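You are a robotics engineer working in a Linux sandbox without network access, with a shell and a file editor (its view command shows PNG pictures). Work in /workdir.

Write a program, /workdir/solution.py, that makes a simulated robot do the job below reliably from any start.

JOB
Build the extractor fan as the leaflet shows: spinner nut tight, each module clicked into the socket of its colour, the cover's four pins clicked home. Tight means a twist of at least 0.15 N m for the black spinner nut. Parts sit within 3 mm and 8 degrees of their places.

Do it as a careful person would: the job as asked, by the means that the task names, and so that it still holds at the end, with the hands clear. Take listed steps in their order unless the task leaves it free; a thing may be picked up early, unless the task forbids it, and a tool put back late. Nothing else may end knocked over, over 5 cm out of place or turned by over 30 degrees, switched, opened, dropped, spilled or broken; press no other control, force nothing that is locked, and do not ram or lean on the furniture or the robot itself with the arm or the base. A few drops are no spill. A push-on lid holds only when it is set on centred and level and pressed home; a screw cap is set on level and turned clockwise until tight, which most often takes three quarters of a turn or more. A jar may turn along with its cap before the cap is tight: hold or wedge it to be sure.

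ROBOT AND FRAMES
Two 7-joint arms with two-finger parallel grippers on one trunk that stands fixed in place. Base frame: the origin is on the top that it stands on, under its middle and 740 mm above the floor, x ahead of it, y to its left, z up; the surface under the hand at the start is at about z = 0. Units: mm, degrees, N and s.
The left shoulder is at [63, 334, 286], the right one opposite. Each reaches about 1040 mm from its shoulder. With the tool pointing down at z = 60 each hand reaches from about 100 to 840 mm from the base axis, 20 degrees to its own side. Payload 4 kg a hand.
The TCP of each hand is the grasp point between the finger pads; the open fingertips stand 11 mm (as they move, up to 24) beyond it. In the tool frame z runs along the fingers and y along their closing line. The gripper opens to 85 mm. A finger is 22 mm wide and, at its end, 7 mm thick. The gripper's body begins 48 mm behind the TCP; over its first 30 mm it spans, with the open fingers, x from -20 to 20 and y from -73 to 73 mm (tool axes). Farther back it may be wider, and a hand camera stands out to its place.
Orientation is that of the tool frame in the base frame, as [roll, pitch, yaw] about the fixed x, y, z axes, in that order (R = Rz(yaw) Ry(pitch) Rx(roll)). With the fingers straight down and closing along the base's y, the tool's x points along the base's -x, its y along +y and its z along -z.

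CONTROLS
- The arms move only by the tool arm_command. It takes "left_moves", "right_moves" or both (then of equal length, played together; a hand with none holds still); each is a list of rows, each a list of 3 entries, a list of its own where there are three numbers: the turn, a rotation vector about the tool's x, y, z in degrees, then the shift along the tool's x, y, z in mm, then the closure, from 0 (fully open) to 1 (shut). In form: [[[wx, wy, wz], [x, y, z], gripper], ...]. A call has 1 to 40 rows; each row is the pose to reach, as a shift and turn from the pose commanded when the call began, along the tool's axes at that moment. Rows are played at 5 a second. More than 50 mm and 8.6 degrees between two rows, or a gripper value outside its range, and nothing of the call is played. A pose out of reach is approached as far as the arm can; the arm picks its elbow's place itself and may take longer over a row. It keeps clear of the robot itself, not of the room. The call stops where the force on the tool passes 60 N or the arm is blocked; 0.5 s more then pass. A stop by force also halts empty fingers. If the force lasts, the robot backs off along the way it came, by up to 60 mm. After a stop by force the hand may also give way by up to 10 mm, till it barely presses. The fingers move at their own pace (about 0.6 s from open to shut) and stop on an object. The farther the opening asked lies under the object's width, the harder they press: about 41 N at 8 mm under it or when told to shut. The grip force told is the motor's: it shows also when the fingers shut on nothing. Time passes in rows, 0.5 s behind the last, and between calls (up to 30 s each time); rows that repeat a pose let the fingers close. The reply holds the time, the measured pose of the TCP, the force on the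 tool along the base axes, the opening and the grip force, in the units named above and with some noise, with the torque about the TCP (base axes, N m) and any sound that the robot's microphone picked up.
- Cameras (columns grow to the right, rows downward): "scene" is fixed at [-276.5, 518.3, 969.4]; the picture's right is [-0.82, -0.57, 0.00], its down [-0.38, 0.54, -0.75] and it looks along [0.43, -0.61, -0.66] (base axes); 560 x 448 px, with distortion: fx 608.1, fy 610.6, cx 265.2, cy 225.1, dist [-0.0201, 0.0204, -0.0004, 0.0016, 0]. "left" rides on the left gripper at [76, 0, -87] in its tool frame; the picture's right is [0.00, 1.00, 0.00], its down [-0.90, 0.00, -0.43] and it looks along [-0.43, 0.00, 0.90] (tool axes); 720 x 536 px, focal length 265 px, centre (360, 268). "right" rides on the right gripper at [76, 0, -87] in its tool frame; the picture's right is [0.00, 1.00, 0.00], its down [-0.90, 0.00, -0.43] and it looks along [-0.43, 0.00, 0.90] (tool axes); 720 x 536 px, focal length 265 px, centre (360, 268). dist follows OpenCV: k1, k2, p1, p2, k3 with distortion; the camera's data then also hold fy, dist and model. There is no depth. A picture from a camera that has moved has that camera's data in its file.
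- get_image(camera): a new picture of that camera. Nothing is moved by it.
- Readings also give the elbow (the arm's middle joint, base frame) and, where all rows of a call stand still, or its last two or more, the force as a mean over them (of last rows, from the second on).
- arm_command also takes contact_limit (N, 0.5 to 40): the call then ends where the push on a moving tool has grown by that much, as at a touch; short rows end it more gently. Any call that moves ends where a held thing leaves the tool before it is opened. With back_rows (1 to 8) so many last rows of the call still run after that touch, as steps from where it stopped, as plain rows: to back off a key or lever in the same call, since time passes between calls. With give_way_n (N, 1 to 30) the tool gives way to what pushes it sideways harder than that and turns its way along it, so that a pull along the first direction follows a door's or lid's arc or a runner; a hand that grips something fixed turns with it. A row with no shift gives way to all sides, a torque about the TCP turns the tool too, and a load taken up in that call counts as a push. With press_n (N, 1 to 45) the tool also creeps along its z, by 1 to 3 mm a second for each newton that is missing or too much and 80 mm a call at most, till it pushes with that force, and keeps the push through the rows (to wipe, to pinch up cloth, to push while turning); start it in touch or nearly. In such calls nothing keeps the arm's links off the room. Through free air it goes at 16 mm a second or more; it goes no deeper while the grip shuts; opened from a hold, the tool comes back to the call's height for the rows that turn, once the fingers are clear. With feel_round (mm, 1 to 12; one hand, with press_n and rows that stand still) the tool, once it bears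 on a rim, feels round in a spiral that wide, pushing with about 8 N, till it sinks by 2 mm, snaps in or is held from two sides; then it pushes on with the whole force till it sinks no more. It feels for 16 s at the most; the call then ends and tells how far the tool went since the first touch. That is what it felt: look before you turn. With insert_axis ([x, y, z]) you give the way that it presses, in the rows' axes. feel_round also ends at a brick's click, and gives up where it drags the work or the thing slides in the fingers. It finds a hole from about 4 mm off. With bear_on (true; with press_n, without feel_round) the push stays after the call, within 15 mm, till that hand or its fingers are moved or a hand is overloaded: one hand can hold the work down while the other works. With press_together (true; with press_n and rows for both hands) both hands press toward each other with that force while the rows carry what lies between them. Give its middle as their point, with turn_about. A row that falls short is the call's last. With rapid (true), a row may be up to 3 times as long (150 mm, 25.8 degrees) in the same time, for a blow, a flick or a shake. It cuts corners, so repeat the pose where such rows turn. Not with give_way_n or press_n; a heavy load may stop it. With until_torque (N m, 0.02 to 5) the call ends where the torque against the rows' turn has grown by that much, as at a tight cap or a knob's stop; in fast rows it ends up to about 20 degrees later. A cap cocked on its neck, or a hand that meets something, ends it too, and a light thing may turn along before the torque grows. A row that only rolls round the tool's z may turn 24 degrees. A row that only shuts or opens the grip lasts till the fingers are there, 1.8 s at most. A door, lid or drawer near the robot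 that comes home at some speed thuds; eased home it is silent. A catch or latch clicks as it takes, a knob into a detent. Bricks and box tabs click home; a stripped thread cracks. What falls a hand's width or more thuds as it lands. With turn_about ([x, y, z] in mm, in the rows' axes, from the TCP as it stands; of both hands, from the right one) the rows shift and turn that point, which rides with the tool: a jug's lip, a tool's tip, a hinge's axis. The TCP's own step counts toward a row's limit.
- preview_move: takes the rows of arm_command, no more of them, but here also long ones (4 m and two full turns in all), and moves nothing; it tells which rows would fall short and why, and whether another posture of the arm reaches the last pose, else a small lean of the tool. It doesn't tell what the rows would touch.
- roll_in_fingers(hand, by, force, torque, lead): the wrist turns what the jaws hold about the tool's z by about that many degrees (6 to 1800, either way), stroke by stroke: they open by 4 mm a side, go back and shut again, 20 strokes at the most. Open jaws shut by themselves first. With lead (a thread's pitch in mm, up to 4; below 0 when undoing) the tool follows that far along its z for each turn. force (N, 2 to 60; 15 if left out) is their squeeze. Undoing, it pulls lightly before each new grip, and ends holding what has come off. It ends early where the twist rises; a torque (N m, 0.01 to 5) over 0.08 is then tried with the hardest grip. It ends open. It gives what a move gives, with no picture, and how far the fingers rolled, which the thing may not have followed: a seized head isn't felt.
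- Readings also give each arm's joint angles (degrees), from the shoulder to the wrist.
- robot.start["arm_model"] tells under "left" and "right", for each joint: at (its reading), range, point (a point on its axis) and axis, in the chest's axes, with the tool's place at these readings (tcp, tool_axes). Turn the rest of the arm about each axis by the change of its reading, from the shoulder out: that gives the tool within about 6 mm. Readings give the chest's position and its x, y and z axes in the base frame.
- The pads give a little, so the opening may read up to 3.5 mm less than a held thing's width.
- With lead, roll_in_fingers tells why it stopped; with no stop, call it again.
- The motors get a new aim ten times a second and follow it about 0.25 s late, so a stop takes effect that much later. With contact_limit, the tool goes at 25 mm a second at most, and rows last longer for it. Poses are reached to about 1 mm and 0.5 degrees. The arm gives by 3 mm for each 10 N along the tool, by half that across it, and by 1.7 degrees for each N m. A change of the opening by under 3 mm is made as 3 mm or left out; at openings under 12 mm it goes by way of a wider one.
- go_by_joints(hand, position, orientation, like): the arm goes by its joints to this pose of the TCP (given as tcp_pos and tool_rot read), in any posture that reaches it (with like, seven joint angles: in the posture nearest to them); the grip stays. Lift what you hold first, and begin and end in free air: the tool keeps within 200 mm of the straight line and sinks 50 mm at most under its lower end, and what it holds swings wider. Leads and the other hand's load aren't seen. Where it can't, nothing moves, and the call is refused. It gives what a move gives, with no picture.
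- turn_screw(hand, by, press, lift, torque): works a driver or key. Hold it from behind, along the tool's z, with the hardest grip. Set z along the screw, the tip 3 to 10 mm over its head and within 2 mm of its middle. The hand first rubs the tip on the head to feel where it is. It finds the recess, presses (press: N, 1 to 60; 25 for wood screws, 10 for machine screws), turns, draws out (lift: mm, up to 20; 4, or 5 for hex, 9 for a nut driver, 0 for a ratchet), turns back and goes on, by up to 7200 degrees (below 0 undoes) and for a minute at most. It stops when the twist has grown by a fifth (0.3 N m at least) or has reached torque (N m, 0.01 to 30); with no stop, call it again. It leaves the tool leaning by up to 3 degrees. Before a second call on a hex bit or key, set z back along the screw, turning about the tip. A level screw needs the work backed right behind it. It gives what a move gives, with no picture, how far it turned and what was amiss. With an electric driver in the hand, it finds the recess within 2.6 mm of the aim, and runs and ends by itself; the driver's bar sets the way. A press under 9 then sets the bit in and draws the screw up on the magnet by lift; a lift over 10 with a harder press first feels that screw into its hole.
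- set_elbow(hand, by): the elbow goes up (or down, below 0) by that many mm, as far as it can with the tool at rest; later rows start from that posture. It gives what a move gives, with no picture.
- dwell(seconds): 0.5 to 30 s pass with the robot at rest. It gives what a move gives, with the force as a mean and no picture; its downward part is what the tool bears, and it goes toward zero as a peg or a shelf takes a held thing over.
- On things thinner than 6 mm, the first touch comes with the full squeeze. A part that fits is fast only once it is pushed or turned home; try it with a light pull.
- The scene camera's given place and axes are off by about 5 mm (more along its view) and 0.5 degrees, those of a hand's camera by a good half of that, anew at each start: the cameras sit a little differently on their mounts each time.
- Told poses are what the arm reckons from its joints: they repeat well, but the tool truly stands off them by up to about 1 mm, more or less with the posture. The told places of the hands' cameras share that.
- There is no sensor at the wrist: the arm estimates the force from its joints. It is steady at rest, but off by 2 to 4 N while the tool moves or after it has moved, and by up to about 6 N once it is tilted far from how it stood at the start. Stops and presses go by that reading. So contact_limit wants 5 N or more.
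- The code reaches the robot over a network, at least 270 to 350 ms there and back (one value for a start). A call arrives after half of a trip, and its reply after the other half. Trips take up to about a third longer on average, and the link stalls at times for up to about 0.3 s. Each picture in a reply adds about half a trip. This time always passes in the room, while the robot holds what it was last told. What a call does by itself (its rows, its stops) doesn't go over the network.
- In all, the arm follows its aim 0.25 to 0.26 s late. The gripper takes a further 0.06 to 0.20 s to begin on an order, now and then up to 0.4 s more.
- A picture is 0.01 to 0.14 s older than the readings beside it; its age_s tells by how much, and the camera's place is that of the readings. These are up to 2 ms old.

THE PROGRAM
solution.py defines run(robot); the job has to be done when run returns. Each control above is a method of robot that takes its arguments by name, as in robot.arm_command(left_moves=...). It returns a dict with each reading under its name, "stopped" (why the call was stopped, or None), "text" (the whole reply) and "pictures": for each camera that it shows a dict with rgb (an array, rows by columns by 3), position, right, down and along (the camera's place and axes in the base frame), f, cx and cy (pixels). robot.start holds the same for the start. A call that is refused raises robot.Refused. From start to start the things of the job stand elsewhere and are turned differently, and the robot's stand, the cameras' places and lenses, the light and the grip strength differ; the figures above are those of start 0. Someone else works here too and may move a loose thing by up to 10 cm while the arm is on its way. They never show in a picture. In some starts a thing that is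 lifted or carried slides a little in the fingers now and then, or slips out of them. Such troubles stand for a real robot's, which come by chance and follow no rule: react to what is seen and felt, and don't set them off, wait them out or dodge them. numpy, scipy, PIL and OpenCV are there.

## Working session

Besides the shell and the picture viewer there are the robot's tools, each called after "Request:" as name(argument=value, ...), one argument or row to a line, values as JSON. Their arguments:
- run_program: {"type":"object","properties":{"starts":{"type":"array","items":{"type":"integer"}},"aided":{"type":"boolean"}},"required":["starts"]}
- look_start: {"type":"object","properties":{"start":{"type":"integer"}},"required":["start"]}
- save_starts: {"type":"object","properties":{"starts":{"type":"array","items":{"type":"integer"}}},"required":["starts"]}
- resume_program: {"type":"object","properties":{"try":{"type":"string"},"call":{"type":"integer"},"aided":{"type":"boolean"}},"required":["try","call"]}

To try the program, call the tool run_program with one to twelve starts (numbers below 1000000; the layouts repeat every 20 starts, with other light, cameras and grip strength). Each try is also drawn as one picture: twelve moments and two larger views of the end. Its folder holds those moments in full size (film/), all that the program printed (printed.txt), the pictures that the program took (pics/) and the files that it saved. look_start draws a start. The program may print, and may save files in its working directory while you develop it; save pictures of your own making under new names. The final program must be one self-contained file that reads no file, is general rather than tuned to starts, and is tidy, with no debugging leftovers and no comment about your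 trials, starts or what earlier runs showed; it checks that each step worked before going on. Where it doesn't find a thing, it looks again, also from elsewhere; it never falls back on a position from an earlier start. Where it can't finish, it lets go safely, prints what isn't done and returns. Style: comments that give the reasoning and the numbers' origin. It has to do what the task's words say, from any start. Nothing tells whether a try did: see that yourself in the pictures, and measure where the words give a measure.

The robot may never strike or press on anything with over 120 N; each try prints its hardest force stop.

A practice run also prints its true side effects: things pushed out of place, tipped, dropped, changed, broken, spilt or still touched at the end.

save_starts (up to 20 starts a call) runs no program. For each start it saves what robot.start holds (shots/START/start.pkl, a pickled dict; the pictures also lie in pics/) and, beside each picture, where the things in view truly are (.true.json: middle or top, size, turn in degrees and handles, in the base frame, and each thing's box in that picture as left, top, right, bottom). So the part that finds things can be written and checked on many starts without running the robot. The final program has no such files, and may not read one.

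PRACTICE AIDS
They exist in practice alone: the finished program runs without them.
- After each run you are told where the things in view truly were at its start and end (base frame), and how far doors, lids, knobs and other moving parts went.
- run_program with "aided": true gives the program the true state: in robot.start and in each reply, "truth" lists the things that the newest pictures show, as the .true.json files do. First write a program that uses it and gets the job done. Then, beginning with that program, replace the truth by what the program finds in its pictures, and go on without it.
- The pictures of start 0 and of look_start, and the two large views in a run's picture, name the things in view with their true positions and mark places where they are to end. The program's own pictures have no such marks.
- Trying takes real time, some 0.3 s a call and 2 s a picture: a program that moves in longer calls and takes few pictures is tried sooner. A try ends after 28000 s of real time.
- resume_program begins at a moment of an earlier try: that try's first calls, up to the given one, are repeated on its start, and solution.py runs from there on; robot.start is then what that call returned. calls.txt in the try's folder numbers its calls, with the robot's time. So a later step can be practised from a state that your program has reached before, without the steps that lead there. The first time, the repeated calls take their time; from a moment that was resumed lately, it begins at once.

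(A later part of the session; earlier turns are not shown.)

```bash
cd /workdir; sed -n 1,330p src/5_job.py
```

```text
# -------------------------------------------------------------------------------------- the job

GOOD = 0.6      # a thing counts as seen when this share of its outline lies on edges
TOUCH = 7       # N: the lightest push that stands out from the arm's own reading error
SPARE = 14      # the fingers open this much wider than what they go round
ATTEMPTS = 9    # for each part
SIDES = [(180, 25), (90, 25), (270, 25), (180, -35)]    # slanting views from all round: bearing, lean


def outside(corners, points):
    """How far each point lies outside the outline round some corners (below 0 inside)."""
    sides = ConvexHull(corners).equations
    return (points[..., :2] @ sides[:, :2].T + sides[:, 2]).max(-1)


def rectangle_round(points):
    return cv2.boxPoints(cv2.minAreaRect(np.float32(points)))


class Scene:
    """What is known of the table, and the looking that it takes."""

    def __init__(self, robot):
        self.hands = [Hand(robot, 'left'), Hand(robot, 'right')]
        self.parts = kit()
        self.motor, self.impeller, self.nut, *_, self.cover = self.parts[:-len(POSTS)]
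        self.housing = self.rack = None     # their poses
        self.board = None                   # its corners
        self.level = 9.0                    # the board's top; measured once the housing is found

    # ---- what stands where

    def things(self, but=None):
        """All that is known to stand about, as (shape, pose)."""
        things = [(HOUSING, self.housing), (RACK, self.rack)]
        for part in self.parts:
            carrier = next((hand for hand in self.hands if hand.load is part), None)
            if part is but:
                continue
            if carrier:
                things.append((part.shape, carrier.pose @ carrier.held))
            else:
                things.append((part.shape, part.pose if part.seat is None else self.housing @ part.seat))
        return [(shape, pose) for shape, pose in things if pose is not None]

    def over_ground(self, points):
        """The points' heights over the board or, beside it, the table."""
        return points[:, 2] - np.where(outside(self.board, points) < 0, self.level, 0)

    def room(self, pose, width, but=None):
        """The gap that a hand has to all around it when it comes down to a pose."""
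        points = apply(pose, hand_points(width))
        # The table is free from the board to the arms. What stands on the other sides isn't looked
        # at; it is taken to rise as steeply as the leaflet does.
        free = np.vstack([self.board, [(self.hands[0].shoulder[0], y) for y in self.board[:, 1]]])
        gaps = [(points[:, 2] / 2 + 16 - outside(free, points)).min(),
                self.over_ground(apply(pose, BODY)).min()]
        points = np.vstack([points + (0, 0, up) for up in (0, 15, 30)])
        return min(gaps + [shape.gap(apply(inv(where), points)) for shape, where in self.things(but)
                           if norm(where[:2, 3] - pose[:2, 3]) < 300])

    def place(self, part):
        """Where a part belongs. The shaft stands where the part before sits, within its play."""
        below = {self.impeller: self.motor, self.nut: self.impeller}.get(part)
        at = apply(below.seat, (0, 0, below.height))[:2] if below else part.home[:2]
        return self.housing @ frame((*at, part.home[2]))

    def misfit(self, part):
        """How far a part is from its place: sideways, upward, and in degrees."""
        off = inv(self.place(part)) @ part.pose
        turn = abs(wrap(yaw_of(off), part.period)) if part.period else 0
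        return norm(off[:2, 3]), off[2, 3], max(turn, tilt_of(off))

    def free_spot(self, part):
        """The place on the board with the most room round it."""
        places = PLAN_PLACES[::10, ::10].reshape(-1, 2)
        places = places[outside(self.board, places) < -40]
        others = [(shape, inv(pose)) for shape, pose in self.things(but=part)]
        return max(places, key=lambda at: min([-outside(self.board, at)] + [
            shape.gap(apply(back, [(*at, self.level + 10)])) for shape, back in others]))

    # ---- getting about

    def other(self, hand):
        return self.hands[hand is self.hands[0]]

    def make_way(self, hand, point):
        """Takes a hand off to its own side of a point; the robot doesn't keep the two hands apart."""
        if hand.outward * (hand.pose[1, 3] - point[1]) < 330:
            y = np.clip(point[1] + hand.outward * 410, hand.shoulder[1] - 500, hand.shoulder[1] + 500)
            self.travel(hand, hand.rest(y), alone=False)

    def travel(self, hand, goal, alone=True):
        """Takes a hand up, over everything and down to a goal; the other makes way first."""
        if alone:
            self.make_way(self.other(hand), min((goal[:3, 3], apply(goal, (0, 0, -WRIST))),
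                                                key=lambda point: hand.outward * point[1]))
        lowest = hand_points(hand.width)
        if hand.load:
            lowest = np.vstack([lowest, apply(hand.held, hand.load.shape.corners)])
        clear = self.level + PLATE_HEIGHT + BUILT_HEIGHT + 10
        up, over = (raised(pose, max(0, clear - apply(pose, lowest)[:, 2].min())) for pose in (hand.pose, goal))
        if near(up, over, 6, 6):
            hand.move(goal, pace=25)
            return
        if abs(hand.joints[2]) > 25:
            hand.move(up, pace=25)
            hand.raise_elbow()
        if not hand.load:
            hand.move(up, over, goal, pace=45)
            return
        hand.move(up, over, pace=25)
        if over[2, 3] > goal[2, 3] + 1 and hand.lower(over[2, 3] - goal[2, 3], 12, pace=5):
            raise Setback(f'the {hand.load.name} met something on its way down')

    def look_at(self, target, distance, hand=None, around=180, lean=0, only=False):
        """A view of a point from about the given side and lean, by the given hand if it can."""
        # The camera's axis slants back toward the fingers; along this ray the point shows above them.
        ray = np.array([-np.sin(np.radians(9)), 0, np.cos(np.radians(9))])
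        target, ways = np.asarray(target, float), []
        for one, turn, extra, farther in product([hand] if only else self.hands, range(-90, 91, 30),
                                                 range(-30, 31, 10), (1, 1.2)):
            pose = tool_pose(target, one.bearing(target) + around + turn, np.clip(lean + extra, -45, 40))
            pose = pose @ frame(-farther * distance * ray - CAMERA)
            reluctance = 5 * (one is not hand) if hand else norm(one.pose[:2, 3] - target[:2]) / 250
            ways.append((one.strain(pose) + abs(turn) / 25 + abs(extra) / 7 + 10 * farther + reluctance,
                         one, pose))
        for cost, one, pose in sorted(ways, key=lambda way: way[0]):
            if cost < np.inf and (self.board is None or self.room(pose, 60) > 5):
                self.travel(one, pose)
                return one.look()
        raise Setback(f'no hand can look at {target.round()}')

    # ---- finding the housing

    def track(self, *views, leeway=5):
        """Updates the housing's pose, for it slides a little whenever it is worked on."""
        shape, within = (HOUSING, np.eye(4)) if self.cover.seat is None else (COVER, self.cover.seat)
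        others = [thing for thing in self.things() if thing[0] not in (shape, HOUSING)]
        match = fit(shape, self.housing @ within, views, (leeway, leeway, 1, 0, 0, 4),
                    (2 * leeway, 1.2 * leeway, 0.6 * leeway, 2), others)
        if match.support < GOOD:
            raise Setback('the housing is not where it was')
        self.housing = match.pose @ inv(within)

    def find_housing(self):
        """Searches the table in front of both arms."""
        for around, y in product((180, 110), (-200, 100, -450)):
            view = self.look_at((300, y, 0), 400, around=around)
            guess = spot_housing(view, self.level + PLATE_HEIGHT)
            if guess is not None:
                match = fit(HOUSING, guess, [view], (8, 8, 4, 0, 0, 5), (8, 5, 3, 2))
                if match.support > GOOD:
                    self.housing = match.pose
                    return
        raise Setback('the housing was not found')

    def calibrate(self, hand):
        """Finds how the camera sits on its mount: seen from all sides, the housing must agree."""
        views = [self.look_at(self.housing[:3, 3], 200, hand, around, lean, only=True)
                 for around, lean in ((265, 0), (180, 25), (95, 0))]
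        match = fit(HOUSING, self.housing, views, (8, 8, 5, 0, 0, 4), (10, 6, 4, 3, 2, 2),
                    mount=(3, 3, 5, 0.4, 0.4, 0.4))
        if match.support < GOOD:
            raise Setback(f'the {hand.side} camera could not be calibrated')
        hand.mount, self.housing = hand.mount @ match.mount, match.pose
        self.level = self.housing[2, 3] - PLATE_HEIGHT

    def survey(self):
        """Finds the housing and the board, calibrates both cameras and notes where the parts are."""
        self.find_housing()
        views = []
        for hand in self.hands:
            self.calibrate(hand)
            views.append(self.look_at(self.housing[:3, 3] + (0, hand.outward * 190, 0), 300, hand))
        self.board = rectangle_round(spot_board(views, self.level))
        for view in views:
            self.note(view, self.parts)
        if self.cover.pose is not None:     # it may hide one end of the board
            self.board = rectangle_round([*self.board, *apply(self.cover.pose, COVER.corners)[:, :2]])
        self.search(self.parts)
        row = [part.pose[:2, 3] for part in self.parts if part.shape is PIN and part.pose is not None]
        if len(row) == len(POSTS):      # the rack runs along the pins
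            along = max((pin - row[0] for pin in row), key=norm)
            self.rack = frame((*np.mean(row, axis=0), self.level), (0, 0, bearing(along)))

    # ---- finding the parts

    def recognise(self, view, part, expected=None):
        """The part's pose if a view shows it standing on the board or in the rack, or None."""
        shape, level = (PIN_IN_RACK, self.level + 2) if part.shape is PIN else (part.shape, self.level)
        others = [thing for thing in self.things(but=part) if thing[0] is not RACK or shape is not PIN_IN_RACK]
        best, found = -np.inf, None
        for guess in spot_part(view, part, level, outside(self.board, PLAN_PLACES) < 10):
            if any(other.gap(apply(inv(where) @ guess, [part.middle])) < 3 for other, where in others):
                continue
            close = [thing for thing in others if norm(thing[1][:2, 3] - guess[:2, 3]) < 200]
            match = fit(shape, guess, [view], (6, 6, 1, 0, 0, 15), (8, 6, 4, 2.5, 2), close)
            # The pins are all alike; the one meant is the nearest.
            score = match.support - (0 if expected is None else norm((guess - expected)[:2, 3]) / 100)
            if (match.shown > 0.6 and match.support > GOOD + 0.1 and score > best
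                    and view.shows_colour(shape, match.pose, close, part.colour)):
                best, found = score, match.pose
        return found

    def make_out(self, views, part):
        """How sure it is that several views show the part, anywhere and any way up, and its pose."""
        others = self.things(but=part)
        region = outside(self.board, PLAN_PLACES) < 200
        guesses = [raised(self.place(part), up) for up in {0, part.loose, part.entry}]
        if part is self.cover:
            guesses += [guess for view, pose in product(views, [*guesses, frame((0, 0, self.level))])
                        for guess in spot_part(view, part, pose[2, 3], region)]
        else:
            guesses += spot_fallen(views, part, np.arange(6, self.level + PLATE_HEIGHT + BUILT_HEIGHT, 8), region)
        best, found = 0, None
        for guess in guesses:
            middle = apply(guess, [part.middle])
            if any(other is part.shape and norm(apply(where, part.middle) - middle) < 14 for other, where in others):
                continue    # it is another pin
            close = [thing for thing in others if norm(thing[1][:2, 3] - guess[:2, 3]) < 170]
            match = fit(part.shape, guess, views, (5, 5, 5, 10, 10, 20), (9, 6, 3.5, 2), close, frame(middle[0]))
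            corners, upright = apply(match.pose, part.shape.corners), tilt_of(match.pose) < 10
            # It must rest on something, and it can reach into another thing only where that has a hole.
            gaps = [other.gap(apply(inv(where), corners)) for other, where in close]
            gap = min([self.over_ground(corners).min()] + [max(gap, 0) if upright else gap for gap in gaps])
            score = match.overall * min(1, 0.5 + match.shown) - 0.04 * max(0, abs(gap) - 2) + 0.05 * upright
            if len(part.widths) > 1:    # a module; where no lettering shows, it stands on its head
                score += min(lettering(views, part, match.pose), 0.25) + 0.08 * (tilt_of(match.pose) > 150)
            if score > best and sum(view.shows_colour(part.shape, match.pose, close, part.colour)
                                    for view in views) > 1:
                best, found = score, match.pose
        return best, found if best > GOOD else None

    def note(self, view, parts):
        for part in parts:
            if part.pose is None:
                part.pose = self.recognise(view, part)

    def search(self, parts):
        """Looks over the whole board for missing parts, stretch by stretch. Gives each stretch's views."""
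        middle = self.board.mean(0)
        length = max(np.diff(self.board[:3], axis=0), key=norm)
        stretches = {share: [] for share in (-0.35, 0, 0.35)}
        for (around, lean), share in product(SIDES, stretches):
            if any(part.pose is None for part in parts):
                view = self.look_at((*(middle + share * length), self.level), 300, None, around, lean / 2)
                stretches[share].append(view)
                self.note(view, parts)
        return stretches.values()

    def sight(self, part):
        """Looks at a part from close by, for it may have been moved or have fallen. Gives the last view."""
        for _ in range(5):
            stretches = self.search([part])
            if part.pose is None:
                _, part.pose = max((self.make_out(views, part) for views in stretches), key=lambda seen: seen[0])
                part.upset = True
            if part.pose is None:
                break
            expected = apply(part.pose, part.middle)
            if part.upset:
                expected[2] = min(expected[2], self.level + 20 + PLATE_HEIGHT * (
                    norm(expected[:2] - self.housing[:2, 3]) < 110))
                views = [self.look_at(expected, 200, None, *side) for side in SIDES]
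                _, part.pose = self.make_out(views, part)
            else:
                views = [self.look_at(apply(part.pose, (0, 0, part.height)), 215, self.best_grip(part)[0])]
                part.pose = self.recognise(views[0], part, part.pose)
            if part.pose is not None and norm((apply(part.pose, part.middle) - expected)[:2]) < 50:
                return views[-1]
        raise Setback(f'the {part.name} was not found')

    def inspect(self, hand, *parts):
        """Measures from two viewpoints how parts sit in their places."""
        top = apply(self.place(parts[0]), (0, 0, parts[0].height))
        at_hand = norm(hand.pose[:2, 3] - top[:2]) < 30
        views = [hand.look() if at_hand else self.look_at(top, 190, hand, around=240),
                 self.look_at(top, 190, hand, lean=15)]
        if self.cover not in parts:
            self.track(*views)
        for part in parts:
            others = [] if part is self.cover else self.things(but=part)
            match = fit(part.shape, part.pose, views, (2, 2, 3, 2, 2, 8), (9, 6, 4, 2.5, 2), others)
            if match.support < GOOD - 0.1:
                raise Setback(f'the {part.name} is not seen in its place')
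            part.pose = match.pose


class Job(Scene):
    """The handwork."""

    # ---- choosing a grip

    def ways_in(self, part, held):
        """The tool poses that put a held part in its place. It keeps its turn as far as it can."""
        place = self.place(part)
        if part.period:
            off = yaw_of(part.pose) - yaw_of(place)
            return [spun(place, off - wrap(off, part.period)) @ inv(held)]
        return [spun(place, yaw) @ inv(held) for yaw in range(0, 360, 15)]

    def ways_down(self, part, held, spot):
        """The tool poses that stand a held part on a spot of the board, or else lay it on its side."""
        lean = lean_against(held)
        if abs(lean) > 60 or part.shape is PIN:
            lean = np.clip(lean - np.copysign(90, lean), -55, 40)
        points = np.vstack([apply(held, part.shape.corners), *finger_corners(max(part.widths))])
        poses = [tool_pose((*spot, 0), yaw, lean) for yaw in range(0, 360, 15)]
        return [raised(pose, self.level - apply(pose, points)[:, 2].min()) for pose in poses]

    def best_grip(self, part):
        """The hand, tool pose and width by which a part is best taken and brought on."""
        spot = self.free_spot(part) if part.fallen else None
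        best = (np.inf, None)
        for (cost, pose, width), hand in product(grips(part), self.hands):
            held = inv(pose) @ part.pose
            cost += hand.strain(pose)
            if cost < best[0]:
                ways = self.ways_in(part, held) if part.goes_in(held) else self.ways_down(part, held, spot)
                cost += min(map(hand.strain, ways))
            if cost < best[0]:
                cost += max(0, 8 - self.room(pose, width + SPARE, but=part)) ** 2 / 4
            if cost < best[0]:
                best = (cost, (hand, pose, width))
        if best[1] is None:
            raise Setback(f'the {part.name} is out of reach')
        return best[1]

    def best_way(self, hand, ways, height=0):
```

```bash
cd /workdir; sed -n 330,630p src/5_job.py; cat dev/hook.py; cat dev/build.sh
```

```text
    def best_way(self, hand, ways, height=0):
        """Which of several tool poses suits the hand with its load best."""
        return np.argmin([hand.strain(pose) + max(0, 8 - self.room(raised(pose, height), hand.width + SPARE,
                                                                   hand.load)) for pose in ways])

    # ---- taking and leaving

    def take(self, part, view):
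        """Grips a part that a view has just shown, and lifts it. Gives the hand that holds it."""
        hand, grip, width = self.best_grip(part)
        self.make_way(self.other(hand), self.housing[:3, 3])
        within = inv(part.pose) @ grip
        hover = (apply(part.pose, part.shape.corners)[:, 2].max() + 15
                 - apply(grip, np.vstack(finger_corners(width)))[:, 2].min())
        hand.closure = 1 - (width + SPARE) / 85
        self.travel(hand, raised(grip, hover))
        views, others = [view, hand.look()], self.things(but=part)
        shape, axes = part.shape, frame(apply(part.pose, part.middle))
        if shape is PIN and not part.fallen:
            shape, others = PIN_IN_RACK, [thing for thing in others if thing[0] not in (RACK, COVER)]
        match = fit(shape, part.pose, views, (3, 3, 1, 0, 0, 5), others=others, axes=axes)
        if match.support < GOOD - 0.2 * part.upset:
            raise Setback(f'the {part.name} is no longer where it was seen')
        part.pose = fit(shape, match.pose, views[1:], (1, 1, 0, 0, 0, 2), (3, 2), others, axes).pose
        grip = part.pose @ within
        hand.move(raised(grip, hover - 8), pace=6)
        hand.lower(hand.pose[2, 3] - grip[2, 3], TOUCH, pace=4)
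        part.upset = True
        if hand.pose[2, 3] > grip[2, 3] + 3:
            hand.balked.append(grip)
            raise Setback(f'the fingers met something over the {part.name}')
        hand.open_to(0)
        if abs(hand.width - width) > 3.5:
            raise Setback(f'the fingers closed on {hand.width:.0f} mm, not on the {part.name}')
        hand.load, hand.held, hand.heard = part, inv(hand.pose) @ part.pose, ''
        hand.held[1, 3] = 0     # the jaws have centred it
        hand.rise(22, pace=6)
        return hand

    def let_go(self, hand):
        part = hand.load
        part.pose = hand.pose @ hand.held
        hand.open_to(hand.width + SPARE)
        hand.rise(part.height - part.grip + 22)

    def set_down(self, hand):
        """Sets the held part down: a pin in the hole that it came from, if any, else on a free spot."""
        part = hand.load
        ways = self.ways_down(part, hand.held, self.free_spot(part))
        if part.shape is PIN and not part.fallen:
            ways = [spun(part.pose, yaw) @ inv(hand.held) for yaw in range(0, 360, 15)]
        self.travel(hand, raised(ways[self.best_way(hand, ways)], 22))
        hand.lower(27, TOUCH)
        self.let_go(hand)

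    # ---- setting a part in

    def check_load(self, hand, view):
        """Measures how the part lies in the fingers now: it may have slid or swung between the pads."""
        part, others = hand.load, self.things(but=hand.load)
        pads = hand.pose @ frame((0, 0, tip_length(hand.width) - 4))
        twist = 1 if len(part.widths) > 1 or part.fallen else 5
        guess = hand.pose @ hand.held
        steady = fit(part.shape, guess, [view], (0.7, 0.5, 0.4, 0, 0, twist), (3, 2), others, pads)
        slid = fit(part.shape, guess, [view], (3, 0.5, 3, 0.5, 5, twist), (14, 9, 6, 4, 2.5, 2), others, pads)
        # A part that stood upright was gripped just as planned, so a change needs strong evidence.
        match = slid if slid.support > steady.support + (0 if part.fallen else 0.12) else steady
        if match.support > GOOD:    # else, as with the black nut in shade, touch has to tell
            hand.held = inv(hand.pose) @ match.pose

    def set_in(self, hand):
        """Carries the held part to its place and lowers it until it rests there."""
        def goal(height):
            return raised(self.ways_in(part, hand.held)[way], height)

        def height():
            return (inv(self.place(part)) @ hand.pose @ hand.held)[2, 3]

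        part = hand.load
        way = self.best_way(hand, self.ways_in(part, hand.held), part.loose)
        self.travel(hand, goal(part.entry + 14))
        for aside in [(0, 0), (0, 0), (1, 0), (-1, 0), (0, 1), (0, -1)]:
            for over in (6, 3):
                view = hand.look()
                self.check_load(hand, view)
                if part is not self.cover:      # the cover hides the housing, which was measured just before
                    self.track(view)
                hand.move(frame((*aside, 0)) @ goal(part.entry + over), pace=6)
            hand.lower(height() - part.loose + 5, TOUCH)
            if part.loose + 2 < height() < (part.entry + part.loose) / 2:
                hand.lower(height() - part.loose + 10, 15)      # it is deep in its guide, but sticks
            if height() < part.loose + 2.5:
                return
            hand.rise(part.entry + 10 - height(), pace=6)
        raise Setback(f'the {part.name} does not go in')

    def press(self, part):
        """Presses a part home with shut fingertips, harder each time, until it has clicked."""
        def goal(yaw, lean):
            # Pressed a little toward the middle, the housing can't tip off its blocks.
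            top = apply(self.housing, (*np.multiply(part.home[:2], 0.98), part.home[2] + part.height))
            return tool_pose(top, yaw, lean) @ frame((0, 0, -tip_length(0)))

        def cost(hand, yaw, lean):
            return hand.strain(goal(yaw, lean)) + lean + norm(hand.pose[:2, 3] - self.housing[:2, 3]) / 400

        ways = product(self.hands, yaw_of(self.housing) + np.arange(0, 360, 90), (0, 5))
        hand, *posture = min(ways, key=lambda way: cost(*way))
        hand.closure, hand.heard = 1.0, ''
        self.travel(hand, raised(goal(*posture), part.loose + 15))
        self.track(hand.look())
        hand.move(raised(goal(*posture), part.loose + 4), pace=6)
        # One that has clicked in the fingers only needs seating.
        for force in (14,) if part.clicked else (22, 31, 40):
            # The arm gives by up to 0.6 mm for each newton.
            hand.lower(hand.pose[2, 3] - goal(*posture)[2, 3] + 0.7 * force, force)
            if part.clicked or 'snap' in hand.heard:
                break
        else:
            hand.play([hand.aim] * 10, press_n=45)
        part.clicked |= 'snap' in hand.heard
        part.pose = self.place(part)
        hand.rise(25)
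        return hand

    # ---- the nut

    def run_down(self, hand):
        """Screws the held nut nearly home; a tight one would take the loose housing along."""
        self.nut.pose = raised(self.place(self.nut), 1.3)
        hand.roll((self.nut.loose - 0.9) / THREAD_PITCH * 360)
        hand.open_to(44)
        hand.rise(45)

    def true_up(self, hand):
        """Turns the impeller back to how it was set in, if the work on the nut has turned it."""
        impeller = self.impeller
        turned = wrap(yaw_of(impeller.pose) - yaw_of(self.housing), impeller.period)
        if abs(turned) > 3:
            hub = apply(self.place(impeller), (0, 0, impeller.grip + tip_length(32)))
            hand.closure = 1 - 48 / 85
            self.travel(hand, raised(tool_pose(hub, hand.bearing(hub) + 180), 40))
            hand.lower(40, TOUCH, pace=4)
            hand.open_to(0)
            hand.move(spun(hand.aim, turned))       # the tool's z points down
            hand.open_to(48)
            hand.rise(45)

    def hold_housing(self, hand):
        """Grips a post from outside, leaning far over to leave the shaft to the other hand."""
        def grip(post):
            inward = bearing(self.housing[:3, :3] @ (*np.negative(post), 0))
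            return tool_pose(apply(self.housing, (*post, 24)), inward, 38) @ frame((0, 0, -12))

        post = min(POSTS, key=lambda at: abs(wrap(yaw_of(grip(at)) + 90 * hand.outward)))
        hand.closure = 1 - 36 / 85
        self.travel(hand, grip(post) @ frame((0, 0, -60)), alone=False)
        self.track(hand.look())
        hand.move(grip(post) @ frame((0, 0, -20)), pace=10)
        hand.move(grip(post), pace=6)
        hand.open_to(0)
        if abs(hand.width - 15) > 3.5:
            raise Setback('the post was not caught')

    def tighten(self):
        """Turns the nut tight, stroke by stroke, while the other hand holds the housing."""
        def grip(hand):
            # The strokes run from this yaw 70 degrees on, with the camera away from the holding hand.
            top = apply(self.place(nut), (0, 0, nut.grip + max(height, 1) + tip_length(26)))
            return tool_pose(top, 145 + 90 * hand.outward)

        nut, height = self.nut, 0
        hand = min(self.hands, key=lambda hand: hand.strain(grip(hand)))
        holder = self.other(hand)
        self.impeller.pose = self.housing @ self.impeller.seat
        self.inspect(hand, nut, self.impeller)
        height = self.misfit(nut)[1]
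        self.true_up(hand)
        hand.closure = 1 - 44 / 85
        self.travel(hand, raised(grip(hand), 70))
        self.hold_housing(holder)
        self.track(hand.look())
        hand.move(raised(grip(hand), 20), pace=10)
        tight = 0
        for _ in range(int((height + 3) / THREAD_PITCH * 360 / 70)):
            hand.move(grip(hand), pace=6)
            # 0.4 N m leaves a margin over the 0.15 asked for; a second stop shows that it holds.
            tight = tight + 1 if hand.roll(70, torque=0.4) else 0
            height -= THREAD_PITCH * 70 / 360
            if tight == 2:
                break
        nut.pose = self.place(nut)
        hand.open_to(44)
        hand.rise(45)
        self.withdraw(holder)
        self.make_way(holder, self.housing[:3, 3])
        if not tight:
            raise Setback('the nut did not come tight')
        return hand

    # ---- the whole

    def fit_part(self, part, afresh):
        """Fits a part. One that already rests in its place is only fastened, unless afresh."""
        if part is self.cover and not part.upset:
            self.track(self.look_at(self.housing[:3, 3], 200, self.hands[1]))
        view = self.sight(part)
        aside, height, turn = self.misfit(part)
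        fast = part.clicked or (part is self.nut and height < part.loose - 1.5)
        hand = self.hands[0]
        if aside > 3 or height > part.loose + 2.5 or turn > 8 or (afresh and not fast):
            hand = self.take(part, view)
            if not part.goes_in(hand.held):
                raise Setback(f'the {part.name} has to be turned over first')
            self.set_in(hand)
            if part is self.nut:
                self.run_down(hand)
            else:
                if part.loose and not part.fallen:
                    hand.lower(part.loose + 8, 15)      # well within what the fingers hold by friction
                part.clicked = part.loose > 0 and 'snap' in hand.heard
                self.let_go(hand)
        if part is self.nut:
            hand = self.tighten()
        elif part.loose:
            hand = self.press(part)
        if not part.clicked:
            self.inspect(hand, part)
            aside, height, turn = self.misfit(part)
            if np.hypot(aside, height) > 2.3 or turn > 6:   # a margin on the 3 mm and 8 degrees asked for
                raise Setback(f'the {part.name} sits {np.hypot(aside, height):.1f} mm and {turn:.0f} degrees off')
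        part.seat = inv(self.housing) @ part.pose
        if part is self.cover:      # from here on its holes stand for the posts
            part.seat = spun(frame(part.home), yaw_of(part.seat) - wrap(yaw_of(part.seat), 180))
            self.housing = part.pose @ inv(part.seat)

    def withdraw(self, hand):
        """Lets an empty hand out of whatever it has come against."""
        if hand.closure == 1 and hand.width > 3:
            hand.open_to(hand.width + 20)
        if hand.pose[2, 3] < self.level + PLATE_HEIGHT + BUILT_HEIGHT + 30:
            with suppress(Setback):     # where the arm can't go that far back, it can still go up
                hand.move(hand.pose @ frame((0, 0, -60)), pace=10)

    def recover(self):
        """Frees both hands after a setback and makes sure of the housing."""
        for hand in self.hands:
            if hand.load:
                self.set_down(hand)
            else:
                self.withdraw(hand)
        for hand in self.hands:
            if abs(hand.joints[2]) > 65:
                with suppress(Setback):     # the work can go on with a twisted arm, only less well
                    self.travel(hand, raised(hand.rest(hand.shoulder[1]), 100))
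                    hand.unwind()
        cover = self.cover
        if cover.seat is None and cover.pose is not None and norm((cover.pose - self.housing)[:2, 3]) < 120:
            return      # it hides the housing
        try:
            self.track(self.look_at(self.housing[:3, 3], 230), leeway=12)
        except Setback:
            self.find_housing()

    def persist(self, name, step):
        """Tries a step, which is told the attempt's number, until it works. Tells whether it did."""
        for attempt in range(ATTEMPTS):
            try:
                if attempt and self.board is not None:
                    self.recover()
                step(attempt)
                return True
            except Setback as setback:
                print(f'{name}: {setback}')
        return False

    def clear_hands(self, attempt):
        for hand in self.hands:
            if hand.load:
                self.set_down(hand)
            self.withdraw(hand)
        for hand in self.hands:
            self.make_way(hand, self.housing[:3, 3])

    def build(self):
        if self.persist('survey', lambda attempt: self.survey()):
            for part in self.parts:
                if not self.persist(part.name, lambda attempt: self.fit_part(part, attempt % 2 == 0)):
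                    break
                print(f'{part.name}: fitted')
            self.persist('clearing the hands', self.clear_hands)
        left = [part.name for part in self.parts if part.seat is None]
        print(f'Not fitted: {", ".join(left)}.' if left else 'The fan is built.')


def run(robot):
    Job(robot).build()


# ======== development only
import re as _re, pickle as _pk, time as _t, traceback as _tb, inspect as _in
_LOG=[];_CUR=[];_run=run;_fit=fit
def _load(d):
    import glob,os
    d='/workdir/runs/'+d;L=_pk.load(open(d+'/x_log.pkl','rb'))
    fs=iter([f for f in sorted(glob.glob(d+'/pics/*.png'),key=lambda f:int(os.path.basename(f).split('_')[0])) if not os.path.basename(f).startswith('000')])
    for m,kw,rep in L[1:]:
        for c,p in rep['pictures'].items():
            if 'file' not in p: p['file']=next(fs)
    return L
_print=print;_TXT=[]
def print(*a,**k):
    if not _RESUME or len(_LOG)>_RESUME[1]:
        t=' '.join(map(str,a));_TXT.append(t)
        if not t.startswith(('#',' ')) and not t.endswith(': fitted'): _print(f'[{len(_LOG)-1}]',t)
class _Rec:
    def __init__(s,r):
        s.r=r;s.start=r.start;s.Refused=r.Refused;s.n=0;s.old=[]
        if _RESUME:
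            s.old=_load(_RESUME[0])[:_RESUME[1]+1];s.start=s.old[0][2]
        _LOG.append(('start',{},s.start))
    def __getattr__(s,k):
        def f(**kw):
            if s.n+1<len(s.old):
                s.n+=1;m,_,rep=s.old[s.n];assert m==k,('diverged',s.n,m,k)
                for p in rep['pictures'].values(): p['rgb']=cv2.imread(p['file'])[...,::-1].copy()
                _LOG.append((k,kw,rep));return rep
            rep=_inject(s.r,k,kw);_LOG.append((k,kw,rep));s.n+=1
            if k!='get_image':
                a=kw.get('hand') or ('left' if 'left_moves' in kw else 'right')
                who=[x.function for x in _in.stack(0)[1:7] if x.function not in('play','call')]
                extra=' '.join(l for l in rep['text'].split('\n') if not l.startswith(('left_','right_','chest','time_s','left joints','right joints')))
                extra=_re.sub(r'(left|right) joints allow a turn.*?\]','',extra).strip()
                extra=_re.sub(r'stops so far.*? N','',extra).replace('the force on the tool changed by as much as was asked','touch').replace("; the commanded pose now lies on the row's line, as far along as the tool got",'')
                print(f"#{s.n} {rep['time_s']} {a[0]} {'<'.join(who[:3])} {rep[a+'_tcp_pos']} y{wrap(rep[a+'_tool_rot'][2]+180):.0f} w{rep[a+'_grip_width']} F{rep[a+'_wrist_force']} q{[round(x) for x in rep[a+'_joint angles']]} {kw.get('contact_limit','')} {extra[:200]}")
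            else:
                for t in rep.get('truth') or []:
                    if _CUR and _CUR[-1] in t['name'].split() and t.get('centre') and (_CUR[-1]!='pin' or t['centre'][2] not in(25,90)): print('      true',t['name'][:12],t['centre'],'yaw',t.get('yaw'),'tilt',t.get('tilt'))
            return rep
        return f
_DROP={};_JOB=[];_ji=Job.__init__
def _init(self,r): _JOB.append(self);_ji(self,r)
Job.__init__=_init
def _inject(r,k,kw):
    """recovery practice: open the fingers after so many carried rows"""
    if k=='arm_command' and len(kw)==1:
        (key,rows),=kw.items();h=_JOB[0].hands[key[0]=='r']
        if h.load and h.load.name in _DROP and rows[0][2]>0.99:
            left=_DROP[h.load.name];_DROP[h.load.name]-=len(rows)
            if left<len(rows):
                del _DROP[h.load.name];o=max(0,1-(h.width+10)/85)
                rep=r.arm_command(**{key:rows[:left]+[[a,b,o] for a,b,_ in (rows+rows[-1:]*4)[left:left+3]]})
                rep=r.arm_command(**{key:[[[0,0,0],[0,0,0],1.0]]*5})
                print('drop',h.load.name,'at',np.round(rep[h.side+'_tcp_pos']))
                return {**rep,'stopped':'the held thing left the tool'}
    return getattr(r,k)(**kw)
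def _name(sh):
    return next((k for k,v in globals().items() if v is sh),sh.stuff[0])
def fit(shape,pose,views,*a,**k):
    m=_fit(shape,pose,views,*a,**k);who=_in.stack(0)[1].function
    if who not in('recognise','make_out'):
        print(f"   fit {who} {_name(shape)} n{len(_LOG)-1} sup {m.support:.2f} shown {m.shown:.2f} at {m.pose[:3,3].round(1)} yaw {yaw_of(m.pose):.1f} tilt {tilt_of(m.pose):.1f} moved {(m.pose[:3,3]-pose[:3,3]).round(1)}",
              *([m.mount[:3,3].round(1),turn_of(m.mount).round(2)] if k.get('mount') else []))
    return m
_rec=Job.recognise
def _recognise(self,view,part,*a,**k):
    r=_rec(self,view,part,*a,**k)
    if r is not None: print(f"   recognised {part.name} n{len(_LOG)-1} at {r[:3,3].round(1)} yaw {yaw_of(r):.1f} tilt {tilt_of(r):.0f}")
    return r
Job.recognise=_recognise
_mo=Job.make_out
def _make_out(self,views,part):
    s,r=_mo(self,views,part)
    print(f"   made out {part.name} n{len(_LOG)-1} score {s:.2f}",*([] if r is None else [apply(r,(0,0,part.height/2)).round(1),f"tilt {tilt_of(r):.0f} axis {bearing(r[:3,2]):.0f}"]))
    return s,r
Job.make_out=_make_out
_fp=Job.fit_part
def _fit_part(self,part,*a):
    _CUR.append(part.name.split()[0]);return _fp(self,part,*a)
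Job.fit_part=_fit_part
def run(robot):
    t=_t.time();r=_Rec(robot)
    try: _run(r)
    except Exception: print(_tb.format_exc()[-900:])
    finally:
        _pk.dump([(k,kw,{**rep,'pictures':{c:{a:b for a,b in p.items() if a!='rgb'} for c,p in rep['pictures'].items()}}) for k,kw,rep in _LOG],open('x_log.pkl','wb'))
        print('real',round(_t.time()-t),'cpu',round(_t.process_time()),'fitted',sum(x.endswith(': fitted') for x in _TXT));open('log.txt','w').write('\n'.join(_TXT)+'\n')
#!/bin/bash
# build.sh [clean | RUNDIR CALL]
cd /workdir; cat src/[1-9]_*.py > dev/sol.py; cp dev/sol.py solution.py
if [ "$1" != clean ]; then cat dev/hook.py >> solution.py
 if [ -n "$2" ]; then echo "_RESUME=('$1',$2)" >> solution.py; else echo "_RESUME=None" >> solution.py; fi; fi
python -c "import solution" && wc -l solution.py
```

```bash
cd /workdir/dev; cat cases.py; cat diag.py; cat exp_drop.py; cat ed.py; nproc; ls cases | wc -l; ls /workdir/runs
```

```text
from off import *
import functools
_log=functools.lru_cache(None)(log)
def load(pat='*'):
    for f in sorted(glob.glob(f'/workdir/dev/cases/{pat}.pkl')):
        yield from pickle.load(open(f,'rb'))
def scene(c):
    L=_log(c['run'],c['st']);j=Job(Replay(L))
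    j.housing,j.rack,j.board,j.level=c['housing'],c['rack'],c['board'],c['level']
    for p,(pose,seat) in zip(j.parts,c['parts']): p.pose,p.seat=pose,seat
    views=[]
    for n,pose,tint,tool in c['views']:
        v=view_at(L,n,tint=tint);v.pose=pose.copy();v.hides=[(v.hides[0][0],tool)];views.append(v)
    return j,j.parts[c['part']],views
def truth(c):
    """the sought part's truth, and in how many of the views it is listed"""
    L=_log(c['run'],c['st']);part=kit()[c['part']];key=part.name.split()[0];seen=[]
    others=[apply(c['housing']@s if s is not None else p,(0,0,14)) for k,(p,s) in enumerate(c['parts']) if k>7 and k!=c['part'] and (p is not None)]
    for n,*_ in c['views']:
        for t in L[n][2].get('truth') or []:
            if key in t['name'].split() and t.get('centre') and 'shirt' not in t['name'] and (key!='pin' or all(norm(o-t['centre'])>6 for o in others)): seen.append(t)
    return (seen[-1],len(seen)) if seen else (None,0)
def judge(part,pose,t):
    if pose is None: return 'none'
    if t is None: return 'FALSE'
    e=norm(apply(pose,(0,0,part.height/2))-t['centre']);dt=abs(tilt_of(pose)-t['tilt'])
    return 'ok' if e<4 and dt<20 else f'WRONG {e:.0f}mm {dt:.0f}deg'
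if __name__=='__main__':
    for i,c in enumerate(load()):
        t,k=truth(c);part=kit()[c['part']];s,r=c['got']
        if k>=2 or r is not None: print(i,c['st'],c['n'],part.name,k,t and (t['centre'],t['tilt']),f'{s:.2f}',judge(part,r,t))
from cases import *
C=list(load())
def diag(i,top=2):
    c=C[i];j,part,views=scene(c);t,k=truth(c);others=j.things(but=part)
    region=outside(j.board,PLAN_PLACES)<200
    G=spot_fallen(views,part,np.arange(6,j.level+PLATE_HEIGHT+BUILT_HEIGHT,8),region)
    spots=np.unique(np.round([apply(g,part.middle) for g in G]),axis=0) if G else np.zeros((1,3))
    d=norm(spots-t['centre'],axis=1);print(i,part.name,t['centre'],t['tilt'],'spots',len(spots),'nearest',spots[d.argmin()]);out=[]
    for yaw,slant,spin in product(range(0,360,30),[t['tilt']],(0,90)[:len(part.widths)]):
        g=frame(t['centre'],(0,0,yaw))@spun(frame(turn=(0,slant,0)),spin)@frame((0,0,-part.height/2))
        close=[x for x in others if norm(x[1][:2,3]-g[:2,3])<170]
        m=fit(part.shape,g,views,(5,5,5,10,10,20),(9,6,3.5,2),close,frame(apply(g,part.middle)));out.append((m.overall,m))
    for _,m in sorted(out,key=lambda x:-x[0])[:top]:
        corners=apply(m.pose,part.shape.corners)
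        print(f"    true-start: overall {m.overall:.2f} worst {m.support:.2f} shown {m.shown:.2f} at {apply(m.pose,(0,0,part.height/2)).round(1)} tilt {tilt_of(m.pose):.0f} gap {min([j.over_ground(corners).min()]+[o.gap(apply(inv(w),corners)) for o,w in close]):.1f} colour",[int(v.shows_colour(part.shape,m.pose,close,part.colour)) for v in views])
    return j,part,views,max(out,key=lambda x:x[0])[1],close
if __name__=='__main__':
    rows=[]
    for i in map(int,sys.argv[1:]):
        j,part,views,m,close=diag(i,1);row=[]
        for v in views:
            u=v.pixels(apply(m.pose,(0,0,part.height/2)));s=int(part.height*.8*v.focal/norm(v.pose[:3,3]-m.pose[:3,3]))+4
            b=np.int32([u[0]-s,u[1]-s,u[0]+s,u[1]+s])
            row.append(cv2.resize(draw(v,[(part.shape,m.pose)],4,b,close),(150,150),interpolation=cv2.INTER_AREA) if b.min()>0 and b[2]<720 and b[3]<536 else np.zeros((150,150,3),np.uint8))
        rows.append(np.hstack(row))
    rows+=[rows[0]*0]*(len(rows)%2);h=len(rows)//2
    cv2.imwrite('/workdir/v/m.png',np.hstack([np.vstack(rows[:h]),np.vstack(rows[h:])])[...,::-1])
import random,os
def _build(self):
    for k in range(99):
        try: os.mkdir(f'/tmp/plans/{k}');break
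        except FileExistsError: pass
    if _RESUME: k=int(open(f'/workdir/runs/{_RESUME[0]}/plan.txt').read())
    open('plan.txt','w').write(str(k));random.seed(k+_SEED);plan=_PLANS[k%len(_PLANS)];print('plan',plan)
    self.persist('survey',lambda attempt:self.survey())
    P={p.name.split()[0] if p.shape is not PIN else p.name[-1]:p for p in self.parts}
    first,drops={'A':(['motor','impeller'],['red','green','orange','blue']),'B':(['cover'],list('1234')),'C':([],['motor','impeller','nut','cover'])}[plan]
    for n in first+drops:
        part=P[n]
        if n in drops: _DROP[part.name]=random.choice([random.randint(2,7),random.randint(4,20)])
        ok=self.persist(part.name,lambda attempt:self.fit_part(part,attempt%2==0))
        print(f'{part.name}: fitted' if ok else f'{part.name}: FAILED')
        _DROP.clear()
        if not ok:
            if n in('motor','impeller','cover'): break
            try: self.recover()
            except Setback: pass
Job.build=_build
ATTEMPTS=6
"""tiny editing helpers"""
class Ed:
    def __init__(s,name): s.p='/workdir/src/'+name;s.s=open(s.p).read()
    def __enter__(s): return s
    def __exit__(s,t,*a):
        if t is None: open(s.p,'w').write(s.s)
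    def rep(s,old,new):
        assert s.s.count(old)==1,(s.s.count(old),old);s.s=s.s.replace(old,new)
    def between(s,a,b,new):
        assert s.s.count(a)==1,(s.s.count(a),a)
        i=s.s.index(a);j=s.s.index(b,i) if b else len(s.s);s.s=s.s[:i]+new+s.s[j:]
2
12
002_start0
003_start0
004_start0
005_start0
006_start0
007_start0
008_start0
009_start0
010_start0
011_start0
012_start0
013_start21
014_start22
014_start23
017_start22
017_start23
018_start22
018_start23
019_start22
020_start22
020_start23
021_start22
022_start0
022_start1
022_start2
022_start3
022_start4
022_start5
022_start6
022_start7
023_start10
023_start11
023_start12
023_start13
023_start14
023_start15
023_start8
023_start9
024_start24
024_start25
024_start26
024_start27
024_start28
024_start29
024_start30
024_start31
024_start32
024_start33
024_start34
024_start35
025_start24
025_start25
025_start26
025_start28
026_start25
027_start27
027_start29
027_start30
027_start31
027_start32
027_start33
027_start34
027_start35
027_start36
027_start37
027_start38
027_start39
028_start21
028_start22
028_start23
028_start24
028_start25
028_start26
028_start27
028_start28
028_start29
028_start30
028_start31
028_start32
```

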